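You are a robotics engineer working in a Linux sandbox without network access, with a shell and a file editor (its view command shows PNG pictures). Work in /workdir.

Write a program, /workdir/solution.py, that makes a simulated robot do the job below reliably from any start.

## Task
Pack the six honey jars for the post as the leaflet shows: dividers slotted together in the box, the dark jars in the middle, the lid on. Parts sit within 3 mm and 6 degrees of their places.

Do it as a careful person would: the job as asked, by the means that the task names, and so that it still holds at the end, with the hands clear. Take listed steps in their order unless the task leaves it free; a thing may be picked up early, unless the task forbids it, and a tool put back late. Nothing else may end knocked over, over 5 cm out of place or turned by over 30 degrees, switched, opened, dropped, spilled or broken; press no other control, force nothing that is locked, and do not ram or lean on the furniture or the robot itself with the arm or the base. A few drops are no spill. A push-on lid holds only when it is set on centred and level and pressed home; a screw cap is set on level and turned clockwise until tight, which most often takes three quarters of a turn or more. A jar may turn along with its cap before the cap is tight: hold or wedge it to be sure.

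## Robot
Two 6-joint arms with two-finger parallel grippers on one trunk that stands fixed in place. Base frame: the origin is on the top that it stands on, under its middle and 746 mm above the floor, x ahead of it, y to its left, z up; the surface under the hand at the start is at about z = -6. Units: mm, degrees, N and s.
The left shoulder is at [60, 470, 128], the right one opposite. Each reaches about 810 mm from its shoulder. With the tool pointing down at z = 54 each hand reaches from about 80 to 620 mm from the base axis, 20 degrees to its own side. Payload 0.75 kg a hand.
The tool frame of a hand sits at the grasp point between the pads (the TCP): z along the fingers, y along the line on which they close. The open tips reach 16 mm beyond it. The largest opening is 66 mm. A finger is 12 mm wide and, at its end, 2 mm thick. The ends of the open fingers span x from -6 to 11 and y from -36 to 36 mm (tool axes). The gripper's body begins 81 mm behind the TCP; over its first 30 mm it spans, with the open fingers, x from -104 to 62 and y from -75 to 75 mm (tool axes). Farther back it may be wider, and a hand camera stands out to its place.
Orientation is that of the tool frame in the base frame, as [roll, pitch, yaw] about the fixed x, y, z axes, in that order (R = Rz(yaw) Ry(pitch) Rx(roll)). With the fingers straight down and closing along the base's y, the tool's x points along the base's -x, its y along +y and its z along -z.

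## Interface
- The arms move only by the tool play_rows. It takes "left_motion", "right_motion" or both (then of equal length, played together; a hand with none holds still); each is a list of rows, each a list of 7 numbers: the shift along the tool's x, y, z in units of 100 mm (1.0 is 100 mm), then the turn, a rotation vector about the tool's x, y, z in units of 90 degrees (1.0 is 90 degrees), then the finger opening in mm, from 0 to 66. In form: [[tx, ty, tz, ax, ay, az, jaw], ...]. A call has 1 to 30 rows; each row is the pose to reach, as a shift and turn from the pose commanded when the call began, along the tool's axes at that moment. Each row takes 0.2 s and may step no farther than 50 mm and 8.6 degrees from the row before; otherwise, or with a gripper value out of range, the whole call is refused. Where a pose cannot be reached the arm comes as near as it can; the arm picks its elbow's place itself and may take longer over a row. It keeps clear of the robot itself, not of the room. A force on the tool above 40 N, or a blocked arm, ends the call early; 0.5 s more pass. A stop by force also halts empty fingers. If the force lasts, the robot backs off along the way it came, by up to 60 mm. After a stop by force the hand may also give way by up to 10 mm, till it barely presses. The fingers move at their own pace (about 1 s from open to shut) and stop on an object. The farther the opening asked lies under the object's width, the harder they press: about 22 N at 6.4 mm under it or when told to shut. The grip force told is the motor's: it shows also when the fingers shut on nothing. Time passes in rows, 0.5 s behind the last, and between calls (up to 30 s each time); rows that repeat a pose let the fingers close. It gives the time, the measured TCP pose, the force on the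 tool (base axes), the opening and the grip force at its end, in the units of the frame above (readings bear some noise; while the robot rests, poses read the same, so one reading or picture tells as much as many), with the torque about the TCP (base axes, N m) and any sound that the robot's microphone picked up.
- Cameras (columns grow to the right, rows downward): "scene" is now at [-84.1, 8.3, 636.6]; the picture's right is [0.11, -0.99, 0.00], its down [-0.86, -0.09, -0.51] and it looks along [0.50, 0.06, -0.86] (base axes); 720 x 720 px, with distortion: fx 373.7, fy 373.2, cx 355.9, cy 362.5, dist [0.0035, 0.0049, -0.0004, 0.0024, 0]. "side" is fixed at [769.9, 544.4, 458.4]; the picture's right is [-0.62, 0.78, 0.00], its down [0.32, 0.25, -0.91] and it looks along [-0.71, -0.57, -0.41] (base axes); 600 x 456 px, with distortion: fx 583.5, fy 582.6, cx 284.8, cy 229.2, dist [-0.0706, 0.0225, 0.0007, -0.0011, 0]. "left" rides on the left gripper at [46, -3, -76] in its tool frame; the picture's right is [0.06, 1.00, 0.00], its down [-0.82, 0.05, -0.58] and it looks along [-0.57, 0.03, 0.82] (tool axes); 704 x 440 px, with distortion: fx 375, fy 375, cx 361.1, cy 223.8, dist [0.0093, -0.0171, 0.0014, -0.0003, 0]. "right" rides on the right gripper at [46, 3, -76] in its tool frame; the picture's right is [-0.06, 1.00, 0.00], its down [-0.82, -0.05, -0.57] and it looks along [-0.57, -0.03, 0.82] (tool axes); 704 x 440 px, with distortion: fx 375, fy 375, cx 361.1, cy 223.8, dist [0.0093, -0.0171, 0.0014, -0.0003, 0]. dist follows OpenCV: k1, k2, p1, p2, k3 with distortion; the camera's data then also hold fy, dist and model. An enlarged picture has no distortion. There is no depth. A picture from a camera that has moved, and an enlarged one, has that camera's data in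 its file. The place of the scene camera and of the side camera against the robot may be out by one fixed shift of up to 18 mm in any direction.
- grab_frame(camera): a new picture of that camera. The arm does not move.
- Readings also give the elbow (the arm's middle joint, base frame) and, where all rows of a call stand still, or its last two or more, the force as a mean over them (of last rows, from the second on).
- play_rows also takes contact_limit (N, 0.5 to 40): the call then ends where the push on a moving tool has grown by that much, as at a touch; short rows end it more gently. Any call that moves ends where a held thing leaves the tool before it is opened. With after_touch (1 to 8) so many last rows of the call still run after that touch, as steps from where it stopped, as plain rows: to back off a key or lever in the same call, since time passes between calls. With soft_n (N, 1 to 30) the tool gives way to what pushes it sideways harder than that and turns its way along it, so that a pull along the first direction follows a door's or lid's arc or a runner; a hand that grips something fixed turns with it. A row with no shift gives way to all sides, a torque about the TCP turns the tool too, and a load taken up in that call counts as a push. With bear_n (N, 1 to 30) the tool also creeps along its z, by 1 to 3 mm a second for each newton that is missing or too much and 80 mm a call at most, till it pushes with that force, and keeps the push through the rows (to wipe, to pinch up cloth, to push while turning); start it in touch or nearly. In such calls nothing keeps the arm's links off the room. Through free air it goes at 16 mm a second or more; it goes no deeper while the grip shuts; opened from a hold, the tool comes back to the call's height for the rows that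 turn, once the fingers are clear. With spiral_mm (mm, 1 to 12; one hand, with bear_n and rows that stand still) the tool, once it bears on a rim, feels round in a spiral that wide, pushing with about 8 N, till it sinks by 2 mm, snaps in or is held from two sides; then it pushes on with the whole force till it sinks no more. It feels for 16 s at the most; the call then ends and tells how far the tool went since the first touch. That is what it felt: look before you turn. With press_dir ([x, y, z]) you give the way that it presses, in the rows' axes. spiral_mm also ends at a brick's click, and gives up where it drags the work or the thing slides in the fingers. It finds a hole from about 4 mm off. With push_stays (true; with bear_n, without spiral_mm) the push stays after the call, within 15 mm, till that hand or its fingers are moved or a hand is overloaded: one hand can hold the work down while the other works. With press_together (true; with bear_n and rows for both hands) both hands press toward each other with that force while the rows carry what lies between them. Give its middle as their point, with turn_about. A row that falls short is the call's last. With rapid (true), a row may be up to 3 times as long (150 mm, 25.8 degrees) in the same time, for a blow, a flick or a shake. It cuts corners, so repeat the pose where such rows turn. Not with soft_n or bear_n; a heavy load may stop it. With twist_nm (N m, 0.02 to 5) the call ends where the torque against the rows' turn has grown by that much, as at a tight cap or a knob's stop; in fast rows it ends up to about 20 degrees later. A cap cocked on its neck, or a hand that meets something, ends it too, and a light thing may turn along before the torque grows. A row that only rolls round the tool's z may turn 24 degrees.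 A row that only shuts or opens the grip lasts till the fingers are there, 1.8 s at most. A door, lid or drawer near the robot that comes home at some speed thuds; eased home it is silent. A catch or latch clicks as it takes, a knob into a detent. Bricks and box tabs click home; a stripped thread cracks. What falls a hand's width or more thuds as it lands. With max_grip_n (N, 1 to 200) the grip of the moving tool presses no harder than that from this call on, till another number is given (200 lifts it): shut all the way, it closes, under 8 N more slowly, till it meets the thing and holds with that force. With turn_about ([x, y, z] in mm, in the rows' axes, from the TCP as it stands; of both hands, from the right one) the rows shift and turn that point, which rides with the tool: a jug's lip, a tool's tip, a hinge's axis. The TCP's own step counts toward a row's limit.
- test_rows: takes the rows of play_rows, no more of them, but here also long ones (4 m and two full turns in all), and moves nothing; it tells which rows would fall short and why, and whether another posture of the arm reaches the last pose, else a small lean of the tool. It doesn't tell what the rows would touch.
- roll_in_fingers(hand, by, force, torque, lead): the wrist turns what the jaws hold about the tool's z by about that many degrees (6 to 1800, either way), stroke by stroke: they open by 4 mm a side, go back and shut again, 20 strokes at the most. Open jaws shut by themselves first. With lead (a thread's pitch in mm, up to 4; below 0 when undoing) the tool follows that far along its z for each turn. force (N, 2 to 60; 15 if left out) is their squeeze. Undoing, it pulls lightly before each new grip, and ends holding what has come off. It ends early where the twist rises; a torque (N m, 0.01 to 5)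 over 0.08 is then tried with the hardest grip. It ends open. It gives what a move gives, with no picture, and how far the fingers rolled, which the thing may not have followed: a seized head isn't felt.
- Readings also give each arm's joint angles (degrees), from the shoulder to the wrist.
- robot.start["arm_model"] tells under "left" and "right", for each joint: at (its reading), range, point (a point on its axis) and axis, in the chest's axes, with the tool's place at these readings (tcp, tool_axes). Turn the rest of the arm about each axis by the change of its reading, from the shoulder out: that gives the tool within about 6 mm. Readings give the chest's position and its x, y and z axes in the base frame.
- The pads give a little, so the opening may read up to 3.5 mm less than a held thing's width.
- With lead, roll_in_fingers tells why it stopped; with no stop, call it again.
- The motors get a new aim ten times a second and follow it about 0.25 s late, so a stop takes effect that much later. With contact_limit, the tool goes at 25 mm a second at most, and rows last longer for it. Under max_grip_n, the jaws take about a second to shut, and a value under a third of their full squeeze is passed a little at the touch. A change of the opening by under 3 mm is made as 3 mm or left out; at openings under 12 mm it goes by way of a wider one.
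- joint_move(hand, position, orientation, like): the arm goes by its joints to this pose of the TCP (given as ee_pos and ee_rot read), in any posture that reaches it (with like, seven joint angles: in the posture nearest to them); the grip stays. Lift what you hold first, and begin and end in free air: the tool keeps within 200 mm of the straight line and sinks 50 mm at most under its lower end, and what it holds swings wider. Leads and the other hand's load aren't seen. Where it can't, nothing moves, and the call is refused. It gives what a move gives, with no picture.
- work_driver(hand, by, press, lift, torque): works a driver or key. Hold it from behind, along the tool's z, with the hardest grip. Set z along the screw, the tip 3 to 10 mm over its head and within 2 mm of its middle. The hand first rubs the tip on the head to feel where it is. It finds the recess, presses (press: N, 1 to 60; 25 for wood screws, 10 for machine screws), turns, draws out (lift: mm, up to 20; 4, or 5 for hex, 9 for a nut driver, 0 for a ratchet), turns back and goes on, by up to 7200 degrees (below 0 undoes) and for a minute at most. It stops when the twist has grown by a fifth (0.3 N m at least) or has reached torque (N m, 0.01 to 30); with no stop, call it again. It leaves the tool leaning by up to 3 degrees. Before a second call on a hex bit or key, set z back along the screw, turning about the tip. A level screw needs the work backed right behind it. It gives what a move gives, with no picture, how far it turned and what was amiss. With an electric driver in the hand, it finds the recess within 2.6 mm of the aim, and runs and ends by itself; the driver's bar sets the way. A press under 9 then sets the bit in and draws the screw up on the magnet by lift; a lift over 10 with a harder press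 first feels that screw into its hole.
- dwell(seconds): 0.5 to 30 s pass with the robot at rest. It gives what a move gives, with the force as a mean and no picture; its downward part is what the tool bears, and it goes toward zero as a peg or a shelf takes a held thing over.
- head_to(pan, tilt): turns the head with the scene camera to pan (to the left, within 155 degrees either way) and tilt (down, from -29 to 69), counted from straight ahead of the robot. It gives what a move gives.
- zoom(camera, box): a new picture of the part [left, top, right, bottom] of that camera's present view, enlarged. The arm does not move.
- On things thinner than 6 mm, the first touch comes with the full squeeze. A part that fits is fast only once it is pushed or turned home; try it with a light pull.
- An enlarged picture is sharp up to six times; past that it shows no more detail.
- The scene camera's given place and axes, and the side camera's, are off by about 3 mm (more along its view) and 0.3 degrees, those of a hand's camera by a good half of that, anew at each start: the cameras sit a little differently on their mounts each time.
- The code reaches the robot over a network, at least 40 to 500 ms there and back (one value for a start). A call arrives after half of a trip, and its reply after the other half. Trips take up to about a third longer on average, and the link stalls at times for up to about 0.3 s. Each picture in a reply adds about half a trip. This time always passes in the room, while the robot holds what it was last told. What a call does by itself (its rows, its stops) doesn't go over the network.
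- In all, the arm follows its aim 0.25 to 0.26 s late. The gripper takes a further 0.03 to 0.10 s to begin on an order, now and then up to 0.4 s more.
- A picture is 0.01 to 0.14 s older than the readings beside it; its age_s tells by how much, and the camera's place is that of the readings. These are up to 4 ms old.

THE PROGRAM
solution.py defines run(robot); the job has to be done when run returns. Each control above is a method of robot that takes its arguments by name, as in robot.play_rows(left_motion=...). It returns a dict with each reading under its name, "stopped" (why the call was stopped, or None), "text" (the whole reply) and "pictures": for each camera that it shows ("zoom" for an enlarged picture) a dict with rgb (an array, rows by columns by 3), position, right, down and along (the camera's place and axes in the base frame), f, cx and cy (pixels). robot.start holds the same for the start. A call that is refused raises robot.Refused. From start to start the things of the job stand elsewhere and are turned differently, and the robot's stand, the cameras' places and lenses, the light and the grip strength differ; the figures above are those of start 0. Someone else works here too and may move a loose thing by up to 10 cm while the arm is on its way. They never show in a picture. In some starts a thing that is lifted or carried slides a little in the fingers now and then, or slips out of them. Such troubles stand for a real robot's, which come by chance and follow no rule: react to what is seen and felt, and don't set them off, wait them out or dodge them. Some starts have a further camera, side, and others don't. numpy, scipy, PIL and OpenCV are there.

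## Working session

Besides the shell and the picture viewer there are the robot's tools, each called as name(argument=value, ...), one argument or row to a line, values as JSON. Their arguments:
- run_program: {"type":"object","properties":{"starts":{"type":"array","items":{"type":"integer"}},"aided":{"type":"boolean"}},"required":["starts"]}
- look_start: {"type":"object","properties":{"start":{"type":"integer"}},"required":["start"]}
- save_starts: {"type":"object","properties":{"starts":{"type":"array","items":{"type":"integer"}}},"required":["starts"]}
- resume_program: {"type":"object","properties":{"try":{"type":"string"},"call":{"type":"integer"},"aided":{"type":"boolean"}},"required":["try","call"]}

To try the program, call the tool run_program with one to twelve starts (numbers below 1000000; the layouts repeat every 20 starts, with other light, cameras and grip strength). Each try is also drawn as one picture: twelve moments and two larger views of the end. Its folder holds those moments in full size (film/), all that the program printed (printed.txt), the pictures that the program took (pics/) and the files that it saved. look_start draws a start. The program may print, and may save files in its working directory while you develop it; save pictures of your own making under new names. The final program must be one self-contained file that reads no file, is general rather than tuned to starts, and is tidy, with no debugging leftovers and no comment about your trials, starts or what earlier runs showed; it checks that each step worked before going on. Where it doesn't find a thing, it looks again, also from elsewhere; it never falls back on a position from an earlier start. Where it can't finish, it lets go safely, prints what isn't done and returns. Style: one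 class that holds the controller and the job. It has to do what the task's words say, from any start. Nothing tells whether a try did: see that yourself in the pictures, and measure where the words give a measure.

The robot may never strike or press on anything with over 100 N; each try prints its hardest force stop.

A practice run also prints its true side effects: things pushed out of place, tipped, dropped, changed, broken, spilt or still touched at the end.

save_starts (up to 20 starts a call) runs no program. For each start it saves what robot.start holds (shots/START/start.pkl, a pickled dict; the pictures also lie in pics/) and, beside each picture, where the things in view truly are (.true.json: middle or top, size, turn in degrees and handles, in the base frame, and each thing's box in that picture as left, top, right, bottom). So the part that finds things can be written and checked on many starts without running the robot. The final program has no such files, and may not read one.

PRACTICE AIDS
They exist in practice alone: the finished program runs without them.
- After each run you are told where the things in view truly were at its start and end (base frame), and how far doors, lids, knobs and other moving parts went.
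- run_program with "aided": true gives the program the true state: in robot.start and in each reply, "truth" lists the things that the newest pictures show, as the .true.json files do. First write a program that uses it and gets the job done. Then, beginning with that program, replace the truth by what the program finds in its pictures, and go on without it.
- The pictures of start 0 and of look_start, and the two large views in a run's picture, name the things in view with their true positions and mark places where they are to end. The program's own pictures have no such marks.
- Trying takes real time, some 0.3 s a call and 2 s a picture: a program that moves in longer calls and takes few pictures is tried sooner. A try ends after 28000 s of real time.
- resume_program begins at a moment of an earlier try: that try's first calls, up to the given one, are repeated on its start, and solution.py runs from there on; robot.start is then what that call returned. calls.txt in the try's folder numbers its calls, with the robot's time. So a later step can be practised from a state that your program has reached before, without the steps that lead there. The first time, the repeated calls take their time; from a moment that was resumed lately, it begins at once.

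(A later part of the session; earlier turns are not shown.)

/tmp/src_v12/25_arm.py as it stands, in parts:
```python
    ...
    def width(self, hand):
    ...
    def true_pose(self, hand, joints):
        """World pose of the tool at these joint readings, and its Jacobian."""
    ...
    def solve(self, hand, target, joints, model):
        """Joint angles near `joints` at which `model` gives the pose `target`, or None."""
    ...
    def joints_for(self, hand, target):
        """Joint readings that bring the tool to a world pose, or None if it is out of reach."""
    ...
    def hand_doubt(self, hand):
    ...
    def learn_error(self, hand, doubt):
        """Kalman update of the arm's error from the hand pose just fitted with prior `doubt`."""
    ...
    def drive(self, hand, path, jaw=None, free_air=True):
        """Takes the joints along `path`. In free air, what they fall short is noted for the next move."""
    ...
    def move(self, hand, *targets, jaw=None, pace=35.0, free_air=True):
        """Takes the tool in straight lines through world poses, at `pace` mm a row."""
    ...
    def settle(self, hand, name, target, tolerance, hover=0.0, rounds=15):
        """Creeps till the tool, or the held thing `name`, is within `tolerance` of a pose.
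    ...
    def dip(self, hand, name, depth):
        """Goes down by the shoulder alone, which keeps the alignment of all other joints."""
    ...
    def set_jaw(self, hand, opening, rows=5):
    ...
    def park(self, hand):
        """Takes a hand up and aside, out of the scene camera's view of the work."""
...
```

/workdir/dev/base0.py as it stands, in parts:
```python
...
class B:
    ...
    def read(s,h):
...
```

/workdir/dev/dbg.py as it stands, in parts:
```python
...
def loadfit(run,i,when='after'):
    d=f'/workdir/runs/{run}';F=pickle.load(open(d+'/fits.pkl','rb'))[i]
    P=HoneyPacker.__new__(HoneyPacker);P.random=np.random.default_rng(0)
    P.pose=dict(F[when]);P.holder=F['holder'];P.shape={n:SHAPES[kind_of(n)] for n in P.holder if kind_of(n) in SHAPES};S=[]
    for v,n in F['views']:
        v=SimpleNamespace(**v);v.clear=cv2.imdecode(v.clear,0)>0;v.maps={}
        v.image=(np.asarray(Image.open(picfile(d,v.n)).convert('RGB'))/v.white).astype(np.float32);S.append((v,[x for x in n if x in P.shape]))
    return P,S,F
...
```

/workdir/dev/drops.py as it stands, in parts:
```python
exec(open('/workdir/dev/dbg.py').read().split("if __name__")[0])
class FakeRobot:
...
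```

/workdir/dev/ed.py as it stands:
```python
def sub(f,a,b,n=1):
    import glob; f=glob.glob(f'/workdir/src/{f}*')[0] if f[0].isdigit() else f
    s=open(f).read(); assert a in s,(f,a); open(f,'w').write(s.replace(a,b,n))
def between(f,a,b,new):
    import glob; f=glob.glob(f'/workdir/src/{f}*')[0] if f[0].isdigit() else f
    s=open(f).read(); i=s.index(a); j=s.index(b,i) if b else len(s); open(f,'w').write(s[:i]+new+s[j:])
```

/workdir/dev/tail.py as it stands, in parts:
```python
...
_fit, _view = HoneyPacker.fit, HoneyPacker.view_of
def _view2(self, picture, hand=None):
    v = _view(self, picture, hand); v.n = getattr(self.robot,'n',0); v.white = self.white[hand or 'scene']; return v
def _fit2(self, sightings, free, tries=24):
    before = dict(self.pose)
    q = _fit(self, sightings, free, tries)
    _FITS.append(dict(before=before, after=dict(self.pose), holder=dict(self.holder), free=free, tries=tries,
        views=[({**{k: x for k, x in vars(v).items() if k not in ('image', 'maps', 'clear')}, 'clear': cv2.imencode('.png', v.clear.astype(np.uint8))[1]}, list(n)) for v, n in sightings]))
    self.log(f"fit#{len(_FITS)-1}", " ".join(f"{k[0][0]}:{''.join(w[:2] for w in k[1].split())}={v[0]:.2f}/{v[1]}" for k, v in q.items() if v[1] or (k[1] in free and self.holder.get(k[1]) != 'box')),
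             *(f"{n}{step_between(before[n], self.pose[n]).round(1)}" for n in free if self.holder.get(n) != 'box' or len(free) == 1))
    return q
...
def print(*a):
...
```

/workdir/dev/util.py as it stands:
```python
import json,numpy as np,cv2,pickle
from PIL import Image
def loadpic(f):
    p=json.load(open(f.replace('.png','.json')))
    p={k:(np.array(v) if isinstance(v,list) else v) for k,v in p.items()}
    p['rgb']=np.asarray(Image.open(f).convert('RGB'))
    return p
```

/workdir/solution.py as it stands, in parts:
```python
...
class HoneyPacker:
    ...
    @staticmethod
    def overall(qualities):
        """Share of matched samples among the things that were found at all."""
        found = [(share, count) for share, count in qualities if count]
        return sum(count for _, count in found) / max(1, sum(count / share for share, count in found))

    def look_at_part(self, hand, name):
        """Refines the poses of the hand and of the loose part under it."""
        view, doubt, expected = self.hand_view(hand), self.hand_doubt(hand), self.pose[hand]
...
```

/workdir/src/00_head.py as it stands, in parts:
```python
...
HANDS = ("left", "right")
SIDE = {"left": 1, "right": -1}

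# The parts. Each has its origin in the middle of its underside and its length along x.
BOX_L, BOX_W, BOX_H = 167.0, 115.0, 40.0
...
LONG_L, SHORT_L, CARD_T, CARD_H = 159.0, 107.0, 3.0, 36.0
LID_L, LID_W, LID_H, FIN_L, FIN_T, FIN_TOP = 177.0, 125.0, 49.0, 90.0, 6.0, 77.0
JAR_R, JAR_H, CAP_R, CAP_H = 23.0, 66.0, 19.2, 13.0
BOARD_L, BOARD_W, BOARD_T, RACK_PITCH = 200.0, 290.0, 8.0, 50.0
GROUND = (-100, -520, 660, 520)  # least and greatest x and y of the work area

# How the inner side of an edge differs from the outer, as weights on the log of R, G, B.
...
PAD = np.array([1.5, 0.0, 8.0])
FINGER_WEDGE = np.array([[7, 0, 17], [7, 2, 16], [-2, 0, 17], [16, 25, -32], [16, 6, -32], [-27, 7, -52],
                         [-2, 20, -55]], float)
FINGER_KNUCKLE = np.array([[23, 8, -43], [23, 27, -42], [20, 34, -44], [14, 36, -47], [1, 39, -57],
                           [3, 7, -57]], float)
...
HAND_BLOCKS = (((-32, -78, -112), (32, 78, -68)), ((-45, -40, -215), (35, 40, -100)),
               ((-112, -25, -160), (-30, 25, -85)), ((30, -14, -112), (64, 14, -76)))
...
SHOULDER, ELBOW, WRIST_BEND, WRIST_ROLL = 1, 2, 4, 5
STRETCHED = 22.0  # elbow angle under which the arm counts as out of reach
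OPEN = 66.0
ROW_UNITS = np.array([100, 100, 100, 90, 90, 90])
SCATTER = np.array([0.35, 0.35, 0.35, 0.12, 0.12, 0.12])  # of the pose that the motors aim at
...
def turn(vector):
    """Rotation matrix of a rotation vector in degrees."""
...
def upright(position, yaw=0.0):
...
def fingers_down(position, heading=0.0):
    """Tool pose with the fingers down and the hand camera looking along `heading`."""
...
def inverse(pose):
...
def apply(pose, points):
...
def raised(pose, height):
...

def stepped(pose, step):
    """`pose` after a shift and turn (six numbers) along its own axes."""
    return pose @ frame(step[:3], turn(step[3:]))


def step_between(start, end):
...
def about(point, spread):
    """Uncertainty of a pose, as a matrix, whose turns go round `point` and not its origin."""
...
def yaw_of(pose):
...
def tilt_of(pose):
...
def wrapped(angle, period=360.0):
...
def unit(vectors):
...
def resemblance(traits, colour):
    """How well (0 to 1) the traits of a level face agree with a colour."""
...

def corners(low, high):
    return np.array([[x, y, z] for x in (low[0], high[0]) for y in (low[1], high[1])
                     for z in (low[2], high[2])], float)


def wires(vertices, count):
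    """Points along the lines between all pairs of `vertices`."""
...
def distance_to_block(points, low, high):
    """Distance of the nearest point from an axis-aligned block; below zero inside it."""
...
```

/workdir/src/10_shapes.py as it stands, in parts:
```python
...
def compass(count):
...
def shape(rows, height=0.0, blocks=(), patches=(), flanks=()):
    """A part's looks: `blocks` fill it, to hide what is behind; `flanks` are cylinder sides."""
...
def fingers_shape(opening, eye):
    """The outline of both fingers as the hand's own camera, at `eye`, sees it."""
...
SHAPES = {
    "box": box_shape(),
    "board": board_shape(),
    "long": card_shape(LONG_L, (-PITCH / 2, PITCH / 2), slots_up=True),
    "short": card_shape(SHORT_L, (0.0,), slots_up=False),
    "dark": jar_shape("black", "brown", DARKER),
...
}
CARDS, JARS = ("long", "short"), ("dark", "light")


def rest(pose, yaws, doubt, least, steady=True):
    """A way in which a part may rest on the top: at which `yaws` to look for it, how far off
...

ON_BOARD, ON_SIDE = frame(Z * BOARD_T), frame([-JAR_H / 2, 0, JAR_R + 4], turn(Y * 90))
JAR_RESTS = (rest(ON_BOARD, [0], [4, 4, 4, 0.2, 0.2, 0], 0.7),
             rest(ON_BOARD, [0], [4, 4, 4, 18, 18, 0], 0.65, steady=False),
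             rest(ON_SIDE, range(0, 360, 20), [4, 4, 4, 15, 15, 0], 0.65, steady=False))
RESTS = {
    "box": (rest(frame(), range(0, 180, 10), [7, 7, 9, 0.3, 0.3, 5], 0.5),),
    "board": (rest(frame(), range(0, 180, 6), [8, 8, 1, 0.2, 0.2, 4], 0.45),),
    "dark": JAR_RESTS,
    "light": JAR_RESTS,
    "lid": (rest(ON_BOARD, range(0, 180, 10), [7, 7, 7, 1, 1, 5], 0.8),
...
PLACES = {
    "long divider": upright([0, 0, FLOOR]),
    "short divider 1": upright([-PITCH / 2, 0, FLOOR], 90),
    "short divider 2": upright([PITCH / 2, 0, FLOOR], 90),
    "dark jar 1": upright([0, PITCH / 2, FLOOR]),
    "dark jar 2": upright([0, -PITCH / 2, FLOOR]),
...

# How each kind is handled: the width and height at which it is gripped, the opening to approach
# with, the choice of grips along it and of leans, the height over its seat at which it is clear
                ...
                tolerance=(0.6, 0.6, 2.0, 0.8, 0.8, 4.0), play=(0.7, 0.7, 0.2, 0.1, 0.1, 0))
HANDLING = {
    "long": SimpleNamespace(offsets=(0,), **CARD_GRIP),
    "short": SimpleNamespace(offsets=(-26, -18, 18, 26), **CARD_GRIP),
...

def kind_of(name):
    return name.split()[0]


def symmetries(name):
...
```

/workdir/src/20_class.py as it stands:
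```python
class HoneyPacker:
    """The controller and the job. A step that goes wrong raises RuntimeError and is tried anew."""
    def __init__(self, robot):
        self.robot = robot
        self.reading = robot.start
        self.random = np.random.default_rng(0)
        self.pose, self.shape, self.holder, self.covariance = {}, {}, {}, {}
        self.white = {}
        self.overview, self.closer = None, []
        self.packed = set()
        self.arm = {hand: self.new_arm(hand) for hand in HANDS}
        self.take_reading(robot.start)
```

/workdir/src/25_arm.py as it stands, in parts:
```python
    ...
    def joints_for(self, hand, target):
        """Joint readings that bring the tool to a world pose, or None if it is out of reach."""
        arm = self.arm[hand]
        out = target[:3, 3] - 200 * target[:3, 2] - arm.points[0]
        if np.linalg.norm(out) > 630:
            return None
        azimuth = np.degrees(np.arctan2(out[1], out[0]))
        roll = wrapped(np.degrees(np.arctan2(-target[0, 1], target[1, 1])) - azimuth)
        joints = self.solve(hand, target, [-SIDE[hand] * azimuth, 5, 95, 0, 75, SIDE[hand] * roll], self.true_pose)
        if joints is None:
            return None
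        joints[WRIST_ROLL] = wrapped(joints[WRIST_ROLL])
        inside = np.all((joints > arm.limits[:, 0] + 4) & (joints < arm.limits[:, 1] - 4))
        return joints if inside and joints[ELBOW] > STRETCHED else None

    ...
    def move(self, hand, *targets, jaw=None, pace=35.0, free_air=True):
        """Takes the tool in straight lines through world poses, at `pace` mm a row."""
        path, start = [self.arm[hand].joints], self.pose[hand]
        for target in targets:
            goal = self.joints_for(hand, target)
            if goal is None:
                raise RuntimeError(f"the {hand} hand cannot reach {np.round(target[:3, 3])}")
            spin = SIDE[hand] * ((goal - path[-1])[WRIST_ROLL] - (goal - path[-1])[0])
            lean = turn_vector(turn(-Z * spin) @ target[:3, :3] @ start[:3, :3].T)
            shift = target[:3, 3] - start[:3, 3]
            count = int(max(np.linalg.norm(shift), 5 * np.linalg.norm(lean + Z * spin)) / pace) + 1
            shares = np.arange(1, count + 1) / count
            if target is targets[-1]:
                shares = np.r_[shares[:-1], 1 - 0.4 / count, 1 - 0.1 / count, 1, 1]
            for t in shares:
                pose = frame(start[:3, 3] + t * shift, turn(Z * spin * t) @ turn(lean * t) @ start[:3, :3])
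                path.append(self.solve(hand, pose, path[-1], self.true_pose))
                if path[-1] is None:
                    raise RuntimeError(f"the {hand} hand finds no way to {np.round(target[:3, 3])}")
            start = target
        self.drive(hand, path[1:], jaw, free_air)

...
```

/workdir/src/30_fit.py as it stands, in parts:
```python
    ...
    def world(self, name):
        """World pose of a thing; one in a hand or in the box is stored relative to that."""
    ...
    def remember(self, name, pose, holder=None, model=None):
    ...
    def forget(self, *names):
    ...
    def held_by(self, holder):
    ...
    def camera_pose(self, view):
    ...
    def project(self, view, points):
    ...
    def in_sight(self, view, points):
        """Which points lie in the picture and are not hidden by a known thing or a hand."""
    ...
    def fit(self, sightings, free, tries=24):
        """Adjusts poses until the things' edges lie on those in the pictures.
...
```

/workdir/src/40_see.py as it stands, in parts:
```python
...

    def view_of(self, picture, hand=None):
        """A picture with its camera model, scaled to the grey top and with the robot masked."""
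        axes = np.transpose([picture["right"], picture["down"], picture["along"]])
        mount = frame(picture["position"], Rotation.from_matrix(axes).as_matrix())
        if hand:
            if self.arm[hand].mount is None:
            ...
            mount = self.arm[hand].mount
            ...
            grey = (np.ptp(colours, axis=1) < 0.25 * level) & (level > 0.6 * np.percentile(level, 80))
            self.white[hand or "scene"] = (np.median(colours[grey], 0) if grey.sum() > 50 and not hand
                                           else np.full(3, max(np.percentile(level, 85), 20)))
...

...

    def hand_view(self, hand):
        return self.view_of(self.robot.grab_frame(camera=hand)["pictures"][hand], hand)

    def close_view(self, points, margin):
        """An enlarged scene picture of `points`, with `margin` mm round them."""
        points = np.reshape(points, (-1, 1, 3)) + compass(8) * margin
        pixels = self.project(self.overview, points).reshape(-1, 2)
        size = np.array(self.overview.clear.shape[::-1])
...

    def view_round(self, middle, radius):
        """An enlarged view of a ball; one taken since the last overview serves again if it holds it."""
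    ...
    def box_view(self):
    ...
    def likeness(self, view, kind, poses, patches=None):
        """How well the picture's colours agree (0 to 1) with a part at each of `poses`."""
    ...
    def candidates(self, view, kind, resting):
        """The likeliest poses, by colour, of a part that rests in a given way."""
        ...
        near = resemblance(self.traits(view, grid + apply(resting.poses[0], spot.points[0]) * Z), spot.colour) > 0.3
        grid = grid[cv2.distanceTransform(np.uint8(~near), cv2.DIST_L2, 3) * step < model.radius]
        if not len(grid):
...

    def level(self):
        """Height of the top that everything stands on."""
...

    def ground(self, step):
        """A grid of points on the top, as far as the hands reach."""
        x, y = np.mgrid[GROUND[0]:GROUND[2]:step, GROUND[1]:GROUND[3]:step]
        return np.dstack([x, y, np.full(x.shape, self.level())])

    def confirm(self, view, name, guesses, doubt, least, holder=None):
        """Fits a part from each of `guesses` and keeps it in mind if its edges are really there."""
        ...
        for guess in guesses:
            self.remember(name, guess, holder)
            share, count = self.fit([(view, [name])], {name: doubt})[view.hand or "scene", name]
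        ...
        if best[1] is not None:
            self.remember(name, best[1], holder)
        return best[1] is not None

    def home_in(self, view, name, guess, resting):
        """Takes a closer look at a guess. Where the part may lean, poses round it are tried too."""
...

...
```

```bash
cd /workdir; cp -r src /tmp/src_v13pre; python3 - <<'EOF'
exec(open('dev/ed.py').read())
# ---- head
sub('00','''GROUND = (-100, -520, 660, 520)  # least and greatest x and y of the work area
''','''
# The work area: its least and greatest x and y, the cell size of its maps, and from where a hand
# looks over it (ahead, aside, turned inward).
GROUND, CELL = (-100, -520, 660, 520), 5
LOOKOUTS = ((280, 330, 20), (280, 130, 40), (220, 220, 130))
''')
sub('00','''def stepped(pose, step):''','''def backed(tool, distance):
    return tool @ frame(-Z * distance)


def stepped(pose, step):''')
sub('00','''def corners(low, high):''','''def opened(mask, size):
    return cv2.morphologyEx(np.uint8(mask), cv2.MORPH_OPEN, np.ones((size, size)))


def depth_in(mask):
    """For each cell, how many cells it lies from the nearest one outside `mask`."""
    return cv2.distanceTransform(np.uint8(mask), cv2.DIST_L2, 3)


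def corners(low, high):''')
# ---- shapes
sub('10','''frame([-JAR_H / 2, 0, JAR_R + 4], turn(Y * 90))
JAR_RESTS = (rest(ON_BOARD, [0], [4, 4, 4, 0.2, 0.2, 0], 0.7),''','''frame([-JAR_H / 2, 0, JAR_R], turn(Y * 90))
JAR_RESTS = (rest(ON_BOARD, [0], [4, 4, 4, 0.2, 0.2, 0], 0.7),''')
sub('10','rest(ON_SIDE, range','rest(raised(ON_SIDE, BOARD_T / 2), range')
between('10','# How each kind is handled','def kind_of','''
def grips(size, height, leans, offsets=(0,), cost=0):
    """Ways to hold a part where it is `size` wide: tool poses in its frame."""
    return [SimpleNamespace(pose=fingers_down([x, 0, height]) @ frame(rotation=turn(Y * lean)) @ frame(-PAD),
                            size=size, cost=cost + abs(x) / 4 + (x > 0)) for lean in leans for x in offsets]


# How each kind is handled: its grips, how much wider the fingers may approach, the height over its
# seat at which it is clear of all that is in the box by then, how well it has to be lined up to go
# in, its play there, and how far off its height may seem once it is seated.
LEANS = (0, -10, 10, -20, 20, -30, 30)
CARD_HANDLING = dict(gaps=(11,), clearance=52, tolerance=(0.7, 0.25, 2.0, 0.8, 0.6, 0.2),
                     play=(0.5, 0.5, 0.1, 0.5, 0.05, 0.3), seated=2.5)
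JAR_HANDLING = SimpleNamespace(grips=grips(2 * CAP_R, JAR_H - 6, (0, -10, -20, -30)), gaps=(20, 9), clearance=80,
                               tolerance=(0.6, 0.6, 2.0, 0.8, 0.8, 4.0), play=(0.7, 0.7, 0.2, 0.1, 0.1, 0), seated=6)
HANDLING = {
    "long": SimpleNamespace(grips=grips(CARD_T, CARD_H - 9, LEANS), **CARD_HANDLING),
    "short": SimpleNamespace(grips=grips(CARD_T, CARD_H - 9, LEANS, (-18, 18, -26, 26)), **CARD_HANDLING),
    "dark": JAR_HANDLING,
    "light": JAR_HANDLING,
    "lid": SimpleNamespace(grips=grips(FIN_T, FIN_TOP - 12, LEANS), gaps=(18,), clearance=60,
                           tolerance=(0.6, 0.6, 2.0, 0.6, 0.6, 0.4), play=(1, 1, 0.5, 0.2, 0.2, 1), seated=2.5),
}
SIDE_GRIPS = (grips(2 * CAP_R, JAR_H - 6, (65, 55, 45, 90, -45, -55, -70))
              + grips(2 * JAR_R, 30, (90, 55, 115, -65, -90, -115), cost=10))  # for a jar that has fallen over


''')
# ---- class
sub('20','''        self.packed = set()
''','''        self.level, self.space, self.clutter = 0.0, None, None
        self.setbacks = 0
''')
# ---- arm
sub('25','''        return joints if inside and joints[ELBOW] > STRETCHED else None''','''        return joints if inside and min(joints[ELBOW], joints[WRIST_BEND]) > STRETCHED else None''')
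sub('00','''# elbow angle under which the arm counts as out of reach''','''# the elbow and the wrist stay bent by more than this''')
between('25','''            spin = SIDE[hand] * ((goal''','''            shares = np.arange(1''','''            first, shift = path[-1], target[:3, 3] - start[:3, 3]
            count = int(max(np.linalg.norm(shift), 4 * np.abs(goal - first).max()) / pace) + 1
''')
sub('25','''                pose = frame(start[:3, 3] + t * shift, turn(Z * spin * t) @ turn(lean * t) @ start[:3, :3])
                path.append(self.solve(hand, pose, path[-1], self.true_pose))''','''                rotation = self.true_pose(hand, first + t * (goal - first))[0][:3, :3]
                path.append(self.solve(hand, frame(start[:3, 3] + t * shift, rotation), path[-1], self.true_pose))''')
# ---- see
between('40','''    def view_of(self''','''        axes = np.transpose''','''    def view_of(self, picture, hand=None, near=False):
        """A picture with its camera model and the robot masked, scaled to the grey top unless it is `near`."""
''')
sub('40','''grey.sum() > 50 and not hand''','''grey.sum() > 50 and not near''')
between('40','''    def hand_view(self''','''    def close_view''','''    def hand_view(self, hand, near=True):
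        return self.view_of(self.robot.grab_frame(camera=hand)["pictures"][hand], hand, near)

    def take_overview(self):
        self.overview = self.view_of(self.robot.grab_frame(camera="scene")["pictures"]["scene"])
        self.closer = []

''')
between('40','''    def close_view''','''        pixels = self.project(self.overview''','''    def close_view(self, middle, radius):
        """An enlarged scene picture of a ball."""
        points = middle + compass(8) * radius
''')
sub('40','''self.project(self.overview, points).reshape(-1, 2)''','''self.project(self.overview, points)''')
sub('40','''grid[cv2.distanceTransform(np.uint8(~near), cv2.DIST_L2, 3) * step''','''grid[depth_in(~near) * step''')
between('40','''    def level(self)''','''    def ground(self''','')
sub('40','self.level()','self.level')
between('40','''    def home_in''',None,'''    def along_sight(self, view, pose, doubt, depth):
        """Adds to the uncertainty of a pose so much along the line on which a view sees it."""
        along = np.r_[depth * unit((self.camera_pose(view) - pose)[:3, 3]) @ pose[:3, :3], 0, 0, 0]
        return np.linalg.cholesky(doubt @ doubt.T + np.outer(along, along))

    def home_in(self, view, kind, guess, resting):
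        """Takes a closer look at a guess. Where the part may lean, poses round it are tried too."""
        name, model = self.new_name(kind), SHAPES[kind]
        middle, doubt, guesses = apply(guess, model.middle), about(model.middle, resting.doubt), [guess]
        if not view.hand:
            view = self.view_round(middle, model.radius)
        if not resting.steady:
            back = unit(self.camera_pose(view)[:3, 3] - middle)
            poses = np.array([frame(back * self.random.uniform(-15, 75)) @ stepped(guess, doubt @ step)
                              for step in self.random.normal(size=(600, 6))])
            guesses += list(poses[np.argsort(-self.likeness(view, kind, poses))[:8]])
            doubt = self.along_sight(view, guess, 0.6 * doubt, 15)
        if self.confirm(view, name, guesses, doubt, resting.least) and self.likeness(view, kind, self.pose[name])[0] < 0.1:
            self.forget(name)

    def loose(self, kind):
        return [name for name in self.held_by(None) if name.startswith(f"{kind} loose")]

    def new_name(self, kind):
        return f"{kind} loose {len(self.loose(kind))}"

    def lacking(self, kind):
        """Whether fewer loose things of a kind are known than there must be."""
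        empty = [place for place in PLACES if kind_of(place) == kind and place not in self.pose]
        return len(self.loose(kind)) < (len(empty) if kind in HANDLING else 1)

    def taken(self, kind, pose):
        """Whether a known part fills the middle of one at this pose."""
        middle = apply(pose, SHAPES[kind].middle)[None]
        return any(distance_to_block(apply(inverse(self.world(name)), middle), *part) < 6
                   for name, model in self.shape.items() if kind_of(name) in HANDLING for part in model.blocks)

    def search(self, view, kind):
        """Locates the loose things of a kind, and of its family; the likelier ways to rest come first."""
        if kind in CARDS:
            return self.search_rack(view)
        for resting, kind in itertools.product(RESTS[kind], JARS if kind in JARS else [kind]):
            for guess in self.candidates(view, kind, resting) if self.lacking(kind) else ():
                if self.lacking(kind) and not (kind in JARS and self.taken(kind, guess)):
                    self.home_in(view, kind, guess, resting)

    def search_rack(self, view):
        """Locates the dividers that stand in the holders on their board."""
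        if any(map(self.lacking, CARDS)):
            self.search(view, "board")
        for board in map(self.world, self.loose("board")):
            near = view if view.hand else self.view_round(board[:3, 3], SHAPES["board"].radius)
            board = board @ upright([0, 0, BOARD_T], 0 if board[0, 1] > 0 else 180)
            for slot, kind in enumerate(("long", "short", "short")):
                guess = board @ frame(Y * (-5 - RACK_PITCH * slot))
                if self.lacking(kind) and not self.taken(kind, guess):
                    self.confirm(near, self.new_name(kind), [guess], [6, 1, 0.5, 1, 0.1, 0.5], 0.6)

    def seek(self, kind):
        """Names of the loose things of a kind. If none is known, the hands go and look round."""
        for hand, (ahead, aside, inward) in itertools.product(HANDS, LOOKOUTS):
            if self.loose(kind):
                break
            self.clear_hands()
            if kind != "box":
                self.calibrate(hand)
            self.move(hand, fingers_down([ahead, SIDE[hand] * aside, 200], -SIDE[hand] * inward) @ frame(rotation=turn(Y * -15)))
            self.search(self.hand_view(hand, near=False), kind)
            self.take_overview()
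            self.search(self.overview, kind)
        self.clear_hands()
        if not self.loose(kind):
            raise RuntimeError(f"no {TITLES[kind]} is to be seen")
        return self.loose(kind)

    def box_covered(self):
        lids = [name for name in self.shape if kind_of(name) == "lid"]
        return any(np.linalg.norm((self.world(lid) - self.pose["box"])[:2, 3]) < 130 for lid in lids)

    def find_box(self):
        """Locates the box where it was last, or else anywhere; its ends keep their meaning."""
        last = self.pose.get("box")
        if last is not None:
            share, _ = self.fit([(self.box_view(), ["box"])], {"box": [4, 4, 0.1, 0.02, 0.02, 3]})["scene", "box"]
            if share > 0.75:
                return
            self.pose["box"] = last
            if self.box_covered():
                return
        self.search(self.overview, "box")
        found = self.pose[self.seek("box")[0]]
        self.forget(*self.loose("box"))
        if last is not None:
            found = last @ upright(step_between(last, found)[:3] * [1, 1, 0], wrapped(yaw_of(found) - yaw_of(last), 180))
        self.remember("box", found)
        self.closer = []
        self.fit([(self.box_view(), ["box"])], {"box": [8, 8, 8, 0.3, 0.3, 3] if last is None else [8, 8, 0.1, 0.02, 0.02, 3]})
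        self.level = self.pose["box"][2, 3]

    def inspect(self, place):
        """Sees whether a place in the box is filled. A part that sits there wrongly counts as loose."""
        view, pose = self.box_view(), self.pose["box"] @ PLACES[place]
        guesses = [pose] + ([self.world(place)] if place in self.pose else [])
        self.forget(place)
        for kind in JARS if kind_of(place) in JARS else [kind_of(place)]:
            name, how = self.new_name(kind), HANDLING[kind]
            doubt = [0.7, 0.4, 1.5, 0.7, 1, 0.3] if kind in CARDS else [1.5, 1.5, 2, 1, 1, kind == "lid"]
            if (kind in CARDS or self.likeness(view, kind, pose, 1)[0] > 0.4) and self.confirm(view, name, guesses, doubt, 0.55):
                miss = step_between(pose, self.pose[name])
                self.log("in box", place, kind, miss, tilt_of(self.pose[name]))  # DEV
                if kind == kind_of(place) and abs(miss[2]) < how.seated and tilt_of(self.pose[name]) < 4:
                    self.forget(*(self.loose(kind) if kind == "lid" else [name]))
                    self.remember(place, pose, "box")
                    self.fit([(view, [place])], {place: how.play})
                return

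    def map_ground(self):
        """Maps the space round each point of the top, and how high things that aren't known may rise."""
        grid = self.ground(CELL)
        traits = self.traits(self.overview, grid)
        seen = self.in_sight(self.overview, grid.reshape(-1, 3)).reshape(grid.shape[:2])
        even = cv2.morphologyEx(traits[..., 0], cv2.MORPH_GRADIENT, np.ones((3, 3))) < 0.18
        bare = (resemblance(traits, "grey") > 0.3) & even & seen
        known = cv2.dilate(opened((resemblance(traits, "wood") > 0.1) | ~seen, 3), np.ones((7, 7)))
        regions = cv2.connectedComponents(opened(bare | known, 9))[1]
        main = np.bincount(regions[regions > 0], minlength=1).argmax()
        self.space, self.clutter = CELL * depth_in(bare), np.minimum(2 * CELL * depth_in(regions != main), 200)

    def survey(self):
        """With the hands aside, finds the box, what is packed in it and what is still loose."""
        self.take_overview()
        self.forget(*(name for name in self.held_by(None) if name != "box"))
        self.search(self.overview, "lid")
        self.find_box()
        for place in reversed(PLACES):
            hidden = {"lid": False, **dict.fromkeys(JARS, self.box_covered())}.get(
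                kind_of(place), place in self.pose and any(kind_of(name) in JARS for name in self.held_by("box")))
            if not hidden and self.holder.get(place) not in HANDS:
                self.inspect(place)
        for kind in ("lid", "long", "light"):
            self.search(self.overview, kind)
        self.map_ground()

''')
sub('10','''CARDS, JARS = ("long", "short"), ("dark", "light")
''','''CARDS, JARS = ("long", "short"), ("dark", "light")
TITLES = {"box": "box", "long": "long divider", "short": "short divider", "dark": "dark jar", "light": "light jar",
          "lid": "lid"}
''')
sub('40','''doubt, least, holder=None):''','''doubt, least):''')
sub('40','self.remember(name, guess, holder)','self.remember(name, guess)')
sub('40','self.remember(name, best[1], holder)','self.remember(name, best[1])')
EOF
cat > src/50_job.py <<'EOF'
    # ------------------------------------------------------------ looking with the hands

    def calibrate(self, hand):
        """First look with a hand: where its camera sits, and how far the arm is off."""
        arm, side, middle = self.arm[hand], SIDE[hand], self.pose["box"][:3, 3]
        for aside, height in ((130, 170), (90, 140), (170, 200)):
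            if arm.calibrated:
                return
            spot = [max(middle[0], 170), middle[1] + side * aside, self.level + height]
            self.move(hand, fingers_down(spot, -side * 90), jaw=OPEN)
            picture = self.robot.grab_frame(camera=hand)["pictures"][hand]
            view = self.view_of(picture, hand, near=True)
            view.clear[:] = True
            self.remember("fingers", self.pose[hand], hand, fingers_shape(self.width(hand), arm.mount[:3, 3]))
            if self.fit([(view, ["fingers"])], {"fingers": [2, 2, 2, 0, 0, 0]})[hand, "fingers"][0] > 0.6:
                arm.mount = inverse(self.pose["fingers"]) @ arm.mount
            self.forget("fingers")
            view, doubt, expected = self.view_of(picture, hand, near=True), self.hand_doubt(hand), self.pose[hand]
            quality = self.fit([(view, list(self.shape))], {hand: doubt}, tries=160)
            arm.calibrated = overall(quality.values()) > 0.6 and quality[hand, "box"][1] > 40
            if arm.calibrated:
                self.learn_error(hand, doubt)
            else:
                self.pose[hand] = expected
        if not arm.calibrated:
            raise RuntimeError(f"the {hand} hand's camera does not find the box")

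    def look_at_part(self, hand, name):
        """Refines the poses of the hand and of the loose part under it."""
        view, doubt, before, kind = self.hand_view(hand), self.hand_doubt(hand), dict(self.pose), kind_of(name)
        lean = 0.3 if tilt_of(self.pose[name]) < 2 else 3
        for wider, least in ((1, 0.75), (4, 0.6)):
            if kind in CARDS:
                loose = [wider, 0.7, 0.5, 0.7, 0.2, 0.4]
            else:
                loose = about(SHAPES[kind].middle, [*[1.5 * wider] * 3, lean, lean, 0.5 * wider * (kind == "lid")])
                loose = self.along_sight(self.overview, self.pose[name], loose, 2 * lean)
            share, count = self.fit([(view, list(self.shape))], {hand: doubt, name: loose}, 24 * wider)[hand, name]
            if share > least and count >= 12:
                self.learn_error(hand, doubt)
                return
            self.pose.update(before)
        raise RuntimeError(f"the {TITLES[kind]} is no longer where it was seen")

    def look_at_load(self, hand, name, slide=1.5, twist=1.0):
        """Refines the poses of the box, the hand and the part in it, from both cameras.

        `slide` and `twist` tell how far the part may have sunk and turned between the pads.
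        """
        self.check_grip(hand, name)
        names, self.closer = [n for n in self.shape if n == "box" or self.holder[n]], []
        sightings = [(self.hand_view(hand), names), (self.box_view(), names)]
        doubt, before = self.hand_doubt(hand), dict(self.pose)
        least = 0.75 if kind_of(name) != "lid" else 0.45 * (self.world(name)[2, 3] > self.level + BOX_H)
        for moved, wider, tries in ((1, 1, 24), (8, 2.5, 80)):
            free = {hand: doubt, name: self.play_in_grip(name, slide * wider, twist * wider),
                    "box": [moved, moved, 0.1, 0.03, 0.03, 0.7 * moved],
                    **{n: HANDLING[kind_of(n)].play for n in self.held_by("box")}}
            quality = self.fit(sightings, free, tries)
            box, part = (overall([quality[hand, n], quality["scene", n]]) for n in ("box", name))
            if box >= least and part > 0.6:
                self.learn_error(hand, doubt)
                return
            self.pose.update(before)
        raise RuntimeError("the box has moved" if box < least else f"the {name} has shifted in the fingers")

    def play_in_grip(self, name, slide, twist):
        loose = [1.5, 0.8, slide, 0.8, twist, 0] if kind_of(name) in JARS else [1, 0.4, slide, 0.3, twist, 0.3]
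        return about(apply(inverse(self.pose[name]), PAD), loose)

    # ------------------------------------------------------------ planning

    def strain(self, hand, tool, lift):
        """Cost of working at a tool pose and above it: grows with its lean, near the arm's limits and the trunk."""
        lean = 180 - tilt_of(tool)
        joints = self.joints_for(hand, tool) if lean < 70 else None
        lifted = self.joints_for(hand, raised(tool, lift)) if joints is not None else None
        if lifted is None:
            return np.inf
        trunk = apply(inverse(tool), np.arange(20, 400, 20)[:, None] * Z)
        room = min(distance_to_block(trunk, *np.array(part)) for part in HAND_BLOCKS)
        roll = abs(joints[WRIST_ROLL])
        return (lean / 6 + max(0, 65 - joints[ELBOW]) ** 2 / 25 + 2 * max(0, 34 - lifted[ELBOW]) + max(0, 55 - room)
                + max(0, joints[ELBOW] - 135) + roll / 100 + max(0, roll - 60) / 8 + max(0, 45 - joints[WRIST_BEND]) / 2)

    def crowding(self, tool, opening, name):
        """Cost of the hand coming near the top or any thing but `name` at a tool pose."""
        finger = np.vstack([wires(FINGER_WEDGE, 16), FINGER_KNUCKLE]) + Y * opening / 2
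        body = (wires(corners(np.array(low) - 10, np.array(high) + 10), 7) for low, high in HAND_BLOCKS)
        points = apply(tool, np.vstack([finger, finger * [1, -1, 1], *body]))
        heights = points[:, 2] - self.level
        room = heights.min()
        if room < 2:
            return np.inf
        for other, model in self.shape.items():
            if other != name and np.linalg.norm((self.world(other) - tool)[:2, 3]) < 300:
                local = apply(inverse(self.world(other)), points)
                room = min([room, *(distance_to_block(local, *part) for part in model.blocks)])
        cells = np.clip((points[:, :2] - GROUND[:2]) / CELL, 0, np.array(self.clutter.shape) - 1).astype(int)
        return max(0, 7 - room) ** 2 + np.clip(np.max(self.clutter[tuple(cells.T)] - heights), 0, 60)

    def easiest(self, hand, name, pose, grip, openings, lift):
        """The cheapest way to hold a part at `pose`, among its symmetries and the fingers' `openings`."""
        best = SimpleNamespace(cost=np.inf)
        poses = [pose @ spin for spin in symmetries(name)]
        strains = [self.strain(hand, pose @ grip, lift) for pose in poses]
        for i, opening in itertools.product(np.argsort(strains), openings):
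            cost = strains[i] + openings[0] - opening
            if cost < best.cost:
                cost += self.crowding(poses[i] @ grip, opening, name)
            if cost < best.cost:
                best = SimpleNamespace(cost=cost, pose=poses[i], opening=opening)
        return best

    def free_spot(self, hand):
        """A bare place on the top, with space all round, between the trunk and this arm if possible."""
        grid = self.ground(CELL)
        worth = np.minimum(self.space, 80) - 0.2 * np.linalg.norm(grid - self.arm[hand].points[0] * [1, 0.45, 0], axis=2)
        return frame(grid[np.unravel_index(worth.argmax(), worth.shape)])

    def plan(self, name, place):
        """Chooses the hand, the grip and the goal for a part.

        A jar that has fallen over may first have to be stood up, or even to be laid, on a free spot.
        """
        how = HANDLING[kind_of(name)]
        goals = [(0, hand, how.grips, self.pose["box"] @ PLACES[place]) for hand in HANDS]
        if kind_of(name) in JARS and tilt_of(self.pose[name]) > 10:
            goals += [(detour, hand, how.grips + SIDE_GRIPS, self.free_spot(hand) @ pose)
                      for detour, pose in ((50, frame()), (130, ON_SIDE)) for hand in HANDS]
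        best = SimpleNamespace(cost=np.inf)
        for detour, hand, choice, goal in goals:
            for grip in choice if detour < best.cost else ():
                take = self.easiest(hand, name, self.pose[name], grip.pose, grip.size + np.array(how.gaps), 70)
                cost = detour + grip.cost + take.cost
                if cost < best.cost:
                    put = self.easiest(hand, name, goal, grip.pose, [grip.size + LET_GO], how.clearance)
                    if cost + put.cost < best.cost:
                        best = SimpleNamespace(cost=cost + put.cost, hand=hand, grip=grip.pose, take=take, put=put,
                                               direct=not detour)
        if np.isinf(best.cost):
            raise RuntimeError(f"no hand reaches both the {place} and its place")
        self.log("plan", place, best.cost, best.take.cost, best.put.cost, best.hand, best.direct, best.take.opening, 180 - tilt_of(best.grip), best.grip[:3, 3], self.joints_for(best.hand, best.take.pose @ best.grip), self.joints_for(best.hand, best.put.pose @ best.grip))  # DEV
        return best

    # ------------------------------------------------------------ handling parts

    def holds(self, hand, name):
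        least, most = HANDLING[kind_of(name)].widths
        return least < self.width(hand) < most

    def check_grip(self, hand, name):
        if not self.holds(hand, name):
            raise RuntimeError(f"the {hand} hand does not hold the {name}")

    def pick(self, hand, name, grip, opening, place):
        """Takes a loose part; from then on it goes by the name of its place."""
        above = backed(self.pose[name] @ grip, 55)
        self.move(hand, raised(above, max(0, self.level + 125 - above[2, 3])), above, jaw=max(opening, 36))
        self.look_at_part(hand, name)
        self.move(hand, backed(self.pose[name] @ grip, 26), jaw=opening, pace=15)
        self.settle(hand, hand, backed(self.pose[name] @ grip, 26), [2, 1.2, 3, 1, 1, 1], rounds=4)
        self.look_at_part(hand, name)
        self.move(hand, self.pose[name] @ grip, pace=8)
        if not self.settle(hand, hand, self.pose[name] @ grip, [1.3, 0.6, 1.3, 0.7, 1, 0.7], rounds=6):
            if np.linalg.norm(step_between(self.pose[hand], self.pose[name] @ grip)[:3]) > 3.5:
                raise RuntimeError(f"the fingers do not get round the {place}")
        self.set_jaw(hand, 0)
        self.remember(place, self.pose[name], hand)
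        self.pose[place][1, 3] = 0
        self.forget(name)
        self.check_grip(hand, place)

    def tool_for(self, name, seat, height):
        """The tool pose that holds a part `height` over `seat`, a pose in the box's frame."""
        return self.pose["box"] @ raised(seat, height) @ inverse(self.pose[name])

    def underside(self, name):
        """Height of a part's lowest point over the top."""
        return apply(self.world(name), corners(*self.shape[name].blocks[0]))[:, 2].min() - self.level

    def carry(self, hand, name, seat, height):
        """Lifts a part over everything and brings it to `height` over `seat`."""
        rise = max(20, (66 if kind_of(name) in CARDS else 88) - self.underside(name))
        start, end = raised(self.pose[hand], rise), self.tool_for(name, seat, height)
        self.move(hand, raised(self.pose[hand], 20), pace=8, free_air=False)
        self.check_grip(hand, name)
        way = [start, raised(end, max(0, start[2, 3] - end[2, 3]))]
        self.move(hand, *(pose for pose in way if self.joints_for(hand, pose) is not None), end, pace=25)

    def height_over(self, name, seat):
        """How far the highest corner of a part's underside is above its seat."""
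        low, high = self.shape[name].blocks[0]
        self.log("miss", step_between(self.pose["box"] @ seat, self.world(name)), self.reading[f"{self.holder[name]}_wrist_force"])  # DEV
        return apply(inverse(self.pose["box"] @ seat) @ self.world(name), corners(low, high)[::2])[:, 2].max()

    def insert(self, hand, name, seat):
        """Lines a held part up just over the rim, dips it in and takes it down to its seat."""
        kind, rim = kind_of(name), BOX_H - seat[2, 3]
        how = HANDLING[kind]
        self.carry(hand, name, seat, how.clearance)
        self.look_at_load(hand, name, slide=4, twist=1.5 + 2 * self.setbacks)
        if kind not in CARDS:
            self.settle(hand, name, self.pose["box"] @ raised(seat, how.clearance), [1.5, 1.5, 4, 1.5, 1.5, 2])
        for _ in range(6):
            self.move(hand, self.tool_for(name, seat, rim + 7), pace=8)
            self.look_at_load(hand, name)
            self.settle(hand, name, self.pose["box"] @ raised(seat, rim - 1), how.tolerance, hover=5)
            self.dip(hand, name, self.height_over(name, seat) - rim + 6)
            self.look_at_load(hand, name, twist=3)
            if self.height_over(name, seat) < rim - 2.5:
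                break
        else:
            raise RuntimeError(f"the {name} does not go in")
        for push in (4, 10, 16):
            self.move(hand, self.tool_for(name, seat, 5), pace=5, free_air=False)
            if kind not in CARDS:
                self.look_at_load(hand, name)
                self.settle(hand, name, self.pose["box"] @ seat, how.tolerance, hover=4, rounds=6)
            self.dip(hand, name, min(self.height_over(name, seat), 8) + push)
            self.look_at_load(hand, name, twist=3)
            if self.height_over(name, seat) < 1 + push / 4:
                self.release(hand, name)
                return
        raise RuntimeError(f"the {name} does not go down to its seat")

    def set_down(self, hand, name, seat):
        """Puts a held part on the top, at a pose in the box's frame."""
        self.carry(hand, name, seat, 100)
        self.move(hand, self.tool_for(name, seat, 15), pace=15)
        self.settle(hand, name, self.pose["box"] @ raised(seat, 15), [3, 3, 3, 1.5, 1.5, 3], rounds=4)
        self.check_grip(hand, name)
        self.move(hand, self.tool_for(name, seat, -3), pace=4, free_air=False)
        self.release(hand, name)
        self.forget(name)

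    def release(self, hand, name):
        """Stops pressing, opens the fingers a little and draws them out upward."""
        self.drive(hand, [self.arm[hand].joints], free_air=False)
        self.remember(name, self.world(name), "box")
        self.set_jaw(hand, self.width(hand) + LET_GO, rows=4)
        self.move(hand, raised(self.pose[hand], 28), pace=10, free_air=False)
        self.retreat(hand)

    def retreat(self, hand):
        """Lifts the hand over everything, drawing it towards its shoulder where it must."""
        pose = raised(self.pose[hand], max(0, self.level + 135 + 25 * len(self.held_by(hand)) - self.pose[hand][2, 3]))
        inward = unit((self.arm[hand].points[0] - pose[:3, 3]) * [1, 1, 0])
        for back in range(0, 100, 10):
            if self.joints_for(hand, frame(inward * back) @ pose) is not None:
                self.move(hand, frame(inward * back) @ pose)
                return

    def clear_hands(self):
        """Brings both hands aside, whatever they were doing; a part that is held stays held."""
        for hand in HANDS:
            self.forget(*(name for name in self.held_by(hand) if not self.holds(hand, name)))
            if not self.held_by(hand) and self.arm[hand].jaw == 0:
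                self.set_jaw(hand, self.width(hand) + LET_GO)
            if "box" in self.pose and self.pose[hand][2, 3] < self.level + 130 + 20 * len(self.held_by(hand)):
                self.retreat(hand)
            self.park(hand)

    # ------------------------------------------------------------ the job

    def fetch(self, place):
        """Picks up a part for a place: first one that lies on the box, last one that has fallen over."""
        def rank(name):
            x, y, _ = np.abs(apply(inverse(self.pose["box"]) @ self.pose[name], self.shape[name].middle))
            return x > BOX_L / 2 or y > BOX_W / 2, tilt_of(self.pose[name]) > 10

        names = sorted(self.seek(kind_of(place)), key=rank)
        name = names[self.setbacks // 3 % len(names)]
        plan = self.plan(name, place)
        while not self.arm[plan.hand].calibrated:
            self.clear_hands()
            self.calibrate(plan.hand)
            plan = self.plan(name, place)
        self.park(OTHER[plan.hand])
        self.pose[name] = plan.take.pose
        self.pick(plan.hand, name, plan.grip, plan.take.opening, place)
        return plan

    def pack(self, place):
        """Brings a part to its place, or a step nearer to it."""
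        hand, direct = self.holder.get(place), True
        if hand in HANDS:
            put = self.easiest(hand, place, self.pose["box"] @ PLACES[place], inverse(self.pose[place]),
                               [self.width(hand) + LET_GO], HANDLING[kind_of(place)].clearance)
            if np.isinf(put.cost):
                raise RuntimeError(f"the {hand} hand no longer reaches the box")
        else:
            plan = self.fetch(place)
            hand, put, direct = plan.hand, plan.put, plan.direct
        (self.insert if direct else self.set_down)(hand, place, inverse(self.pose["box"]) @ put.pose)

    def empty_hands(self):
        for hand in HANDS:
            for name in self.held_by(hand):
                pose = frame(Z * (self.world(name)[2, 3] - self.level - self.underside(name)), self.world(name)[:3, :3])
                self.set_down(hand, name, inverse(self.pose["box"]) @ self.free_spot(hand) @ pose)

    def unpacked(self):
        return [place for place in PLACES if self.holder.get(place) != "box"]

    def advance(self):
        """One round of the job: looks at how things stand and does the next step, if there is one."""
        self.clear_hands()
        self.survey()
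        self.done = not self.unpacked()
        if not self.done:
            place = self.unpacked()[0]
            self.log("=====", place)  # DEV
            if all(name == place for hand in HANDS for name in self.held_by(hand)):
                self.pack(place)
            else:
                self.empty_hands()

    def attempt(self, step):
        try:
            step()
            self.setbacks = 0
        except (RuntimeError, self.robot.Refused) as trouble:
            print(f"Setback: {trouble}")
            self.setbacks += 1

    def run(self):
        for _ in range(40):
            self.attempt(self.advance)
            if self.done:
                print("The jars are packed and the lid is on.")
                return
            if self.setbacks == 7:
                break
        for step in (self.clear_hands, self.empty_hands, self.clear_hands):
            self.attempt(step)
        print("Not done:", ", ".join(self.unpacked()) or "the last check")


def run(robot):
    HoneyPacker(robot).run()
EOF
python3 - <<'EOF'
exec(open('/workdir/dev/ed.py').read())
sub('00','''SIDE = {"left": 1, "right": -1}
''','''SIDE = {"left": 1, "right": -1}
OTHER = {"left": "right", "right": "left"}
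''')
sub('00','''OPEN = 66.0
''','''OPEN, LET_GO = 66.0, 9.0  # the widest opening, and by how much the fingers open to let go
''')
sub('00','''def opened(mask''','''def overall(qualities):
    """Share of matched edge samples among the things that were found at all."""
    found = [(share, count) for share, count in qualities if count]
    return sum(count for _, count in found) / max(1, sum(count / share for share, count in found))


def opened(mask''')
sub('20','self.setbacks = 0','self.setbacks, self.done = 0, False')
sub('10','''its grips, how much wider the fingers may approach, the height over its
# seat at which it is clear of all that is in the box by then, how well it has to be lined up to go
# in, its play there, and how far off its height may seem once it is seated.''','''its grips, how much wider the fingers may approach, the openings that show
# it is held, the height over its seat at which it is clear of all that is in the box by then, how well
# it has to be lined up to go in, its play there, and how far off its height may seem once it is seated.''')
between('10','CARD_HANDLING = dict(','HANDLING = {\n    "long"','''CARD_HANDLING = dict(gaps=(11,), widths=(0.6, 6), clearance=52, tolerance=(0.7, 0.25, 2.0, 0.8, 0.6, 0.2),
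                     play=(0.5, 0.5, 0.1, 0.5, 0.05, 0.3), seated=2.5)
JAR_HANDLING = SimpleNamespace(grips=grips(2 * CAP_R, JAR_H - 6, (0, -10, -20, -30)), gaps=(20, 9), widths=(33, 49),
                               clearance=80, tolerance=(0.6, 0.6, 2.0, 0.8, 0.8, 4.0), play=(0.7, 0.7, 0.2, 0.1, 0.1, 0),
                               seated=6)
''')
sub('10','gaps=(18,), clearance','gaps=(18,), widths=(1.5, 9), clearance')
sub('/workdir/dev/tail.py','''def _view2(self, picture, hand=None):
    v = _view(self, picture, hand);''','''def _view2(self, picture, hand=None, near=False):
    v = _view(self, picture, hand, near);''')
sub('/workdir/dev/tail.py',"('image', 'maps', 'clear')","('image', 'traits', 'clear')")
sub('/workdir/dev/dbg.py',"v.maps={}","v.traits=None")
EOF
cd /workdir; grep -h "\] grip" runs/012_start1[4-9]/log.txt | awk '{printf "%d\n",$4+0.5}' | sort -n | uniq -c | tr '\n' ';'
cat > dev/t10.py <<'EOF'
exec(open('/workdir/dev/drops.py').read())
import time,json
K={'honey gift box':'box','long card divider':'long','short card divider':'short','green box lid':'lid','light honey jar':'light','dark honey jar':'dark'}
def truth(s):
    T={}
    for f in glob.glob(f'/workdir/shots/{s}/pics/*.true.json'):
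        j=json.load(open(f));j=j if isinstance(j,list) else j['things']
        for t in j: T[(t['name'],*t['centre'])]=t
    return list(T.values())
def setup(s):
    st=pickle.load(open(f'/workdir/shots/{s}/start.pkl','rb'))
    R=FakeRobot(st,dict(pics=[st['pictures']['scene']]));P=HoneyPacker(R);R.P=P
    P.overview=P.view_of(st['pictures']['scene']);R.views=[P.overview]
    for i,t in enumerate(truth(s)):
        k=K.get(t['name'])
        if k and t.get('tilt',0)<10: P.remember(k if k=='box' else P.new_name(k),upright(np.array(t['centre'])-Z*{'box':20,'long':18,'short':18,'lid':38.5}.get(k,33),t['yaw']))
    P.level=P.pose['box'][2,3]
    if s==6: P.remember('dark loose 1',upright([309,-338,P.level],-90)@ON_SIDE)
    P.map_ground()
    return P
def show(P,pl,p):
    a,b=(P.joints_for(p.hand,x.pose@p.grip) for x in (p.take,p.put))
    return f"{pl[:2]}:{p.hand[0]} l{np.degrees(np.arctan2(-p.grip[2,0],-p.grip[2,2])):.0f} e{b[2]:.0f} b{min(a[4],b[4]):.0f} c{p.take.cost:.0f}/{p.put.cost:.0f}"+('' if p.direct else f" tilt{tilt_of(p.put.pose):.0f} h{apply(p.grip,PAD)[2]:.0f} o{p.take.opening:.0f} lean{180-tilt_of(p.take.pose@p.grip):.0f} {p.put.pose[:3,3].round()} {a.round()} {b.round()}")
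if __name__=='__main__':
  for s in map(int,sys.argv[1:]):
    P=setup(s);o=[];t0=time.time()
    for pl in PLACES:
        n=[x for x in P.shape if kind_of(x)==kind_of(pl) and 'loose' in x]
        if not n: continue
        try: o.append(show(P,pl,P.plan(n[0],pl)))
        except RuntimeError as x: o.append(str(x))
        P.forget(n[0]);P.remember(pl,P.pose['box']@PLACES[pl],'box')
    print(s,'|'.join(o),f'{time.time()-t0:.0f}s')
EOF
export OMP_NUM_THREADS=1 OPENBLAS_NUM_THREADS=1; python3 dev/t10.py 0 3 6 & python3 dev/t10.py 7 9 11; wait
```

```text
      1 0;    108 2;     48 5;    251 38;      1 39;7 lo:l l-20 e72 b53 c24/15|sh:l l-30 e51 b73 c5/18|sh:l l-0 e57 b52 c0/5|da:r l-0 e85 b58 c0/0|da:r l-0 e77 b63 c0/0|li:r l-0 e69 b61 c0/0|li:r l-0 e59 b57 c0/1|li:r l-0 e98 b65 c0/0|li:r l-0 e90 b59 c0/0|li:l l20 e65 b50 c5/4 3s
9 lo:l l-0 e87 b51 c18/0|sh:l l-0 e79 b50 c2/4|sh:l l-0 e94 b51 c0/4|da:r l-0 e79 b59 c0/6|da:r l-0 e75 b58 c0/0|li:r l-0 e59 b59 c0/1|li:r l-0 e54 b59 c7/5|li:r l-0 e94 b62 c0/3|li:r l-0 e90 b58 c0/0|li:l l-0 e82 b61 c0/0 4s
11 lo:l l-10 e80 b59 c14/2|sh:l l-10 e90 b59 c2/2|sh:l l-0 e81 b49 c1/1|da:r l10 e58 b48 c2/4|da:r l10 e66 b53 c2/2|li:r l-0 e63 b65 c0/0|li:r l-0 e71 b58 c0/0|li:r l30 e65 b45 c7/5|li:r l20 e62 b46 c5/4|li:l l-0 e85 b59 c1/0 4s
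0 lo:l l-0 e100 b50 c19/0|sh:l l-10 e90 b58 c2/3|sh:l l-0 e106 b49 c1/3|da:r l-0 e57 b60 c0/3|da:r l10 e65 b47 c2/2|li:r l20 e67 b45 c4/3|li:r l20 e56 b53 c9/7|li:r l-0 e77 b66 c0/0|li:r l-0 e71 b58 c0/0|li:l l-0 e95 b61 c1/0 4s
3 lo:l l-10 e73 b58 c25/2|sh:l l-10 e94 b58 c2/5|sh:l l-10 e78 b58 c2/6|da:r l-0 e71 b58 c0/0|da:r l-0 e80 b58 c0/0|li:r l-0 e85 b60 c0/0|li:r l-0 e93 b56 c0/0|li:r l10 e68 b49 c2/2|li:r l-0 e63 b57 c0/0|li:l l-0 e80 b58 c0/0 4s
6 lo:l l-10 e82 b58 c19/2|sh:l l-10 e97 b58 c2/3|sh:l l-0 e84 b49 c1/3|da:r l-0 e63 b60 c0/0|da:r l-55 e106 b62 c17/10 tilt0 h60 o58 lean38 [  35. -210.   -9.] [  -3.    9.  132.   40.   62. -114.] [111.  26. 106. -20. 100. -18.]|li:r l-0 e80 b61 c0/0|li:r l-0 e86 b56 c0/0|li:r l10 e57 b51 c2/4|li:r l10 e63 b46 c2/2|li:l l-0 e88 b60 c1/0 4s
```

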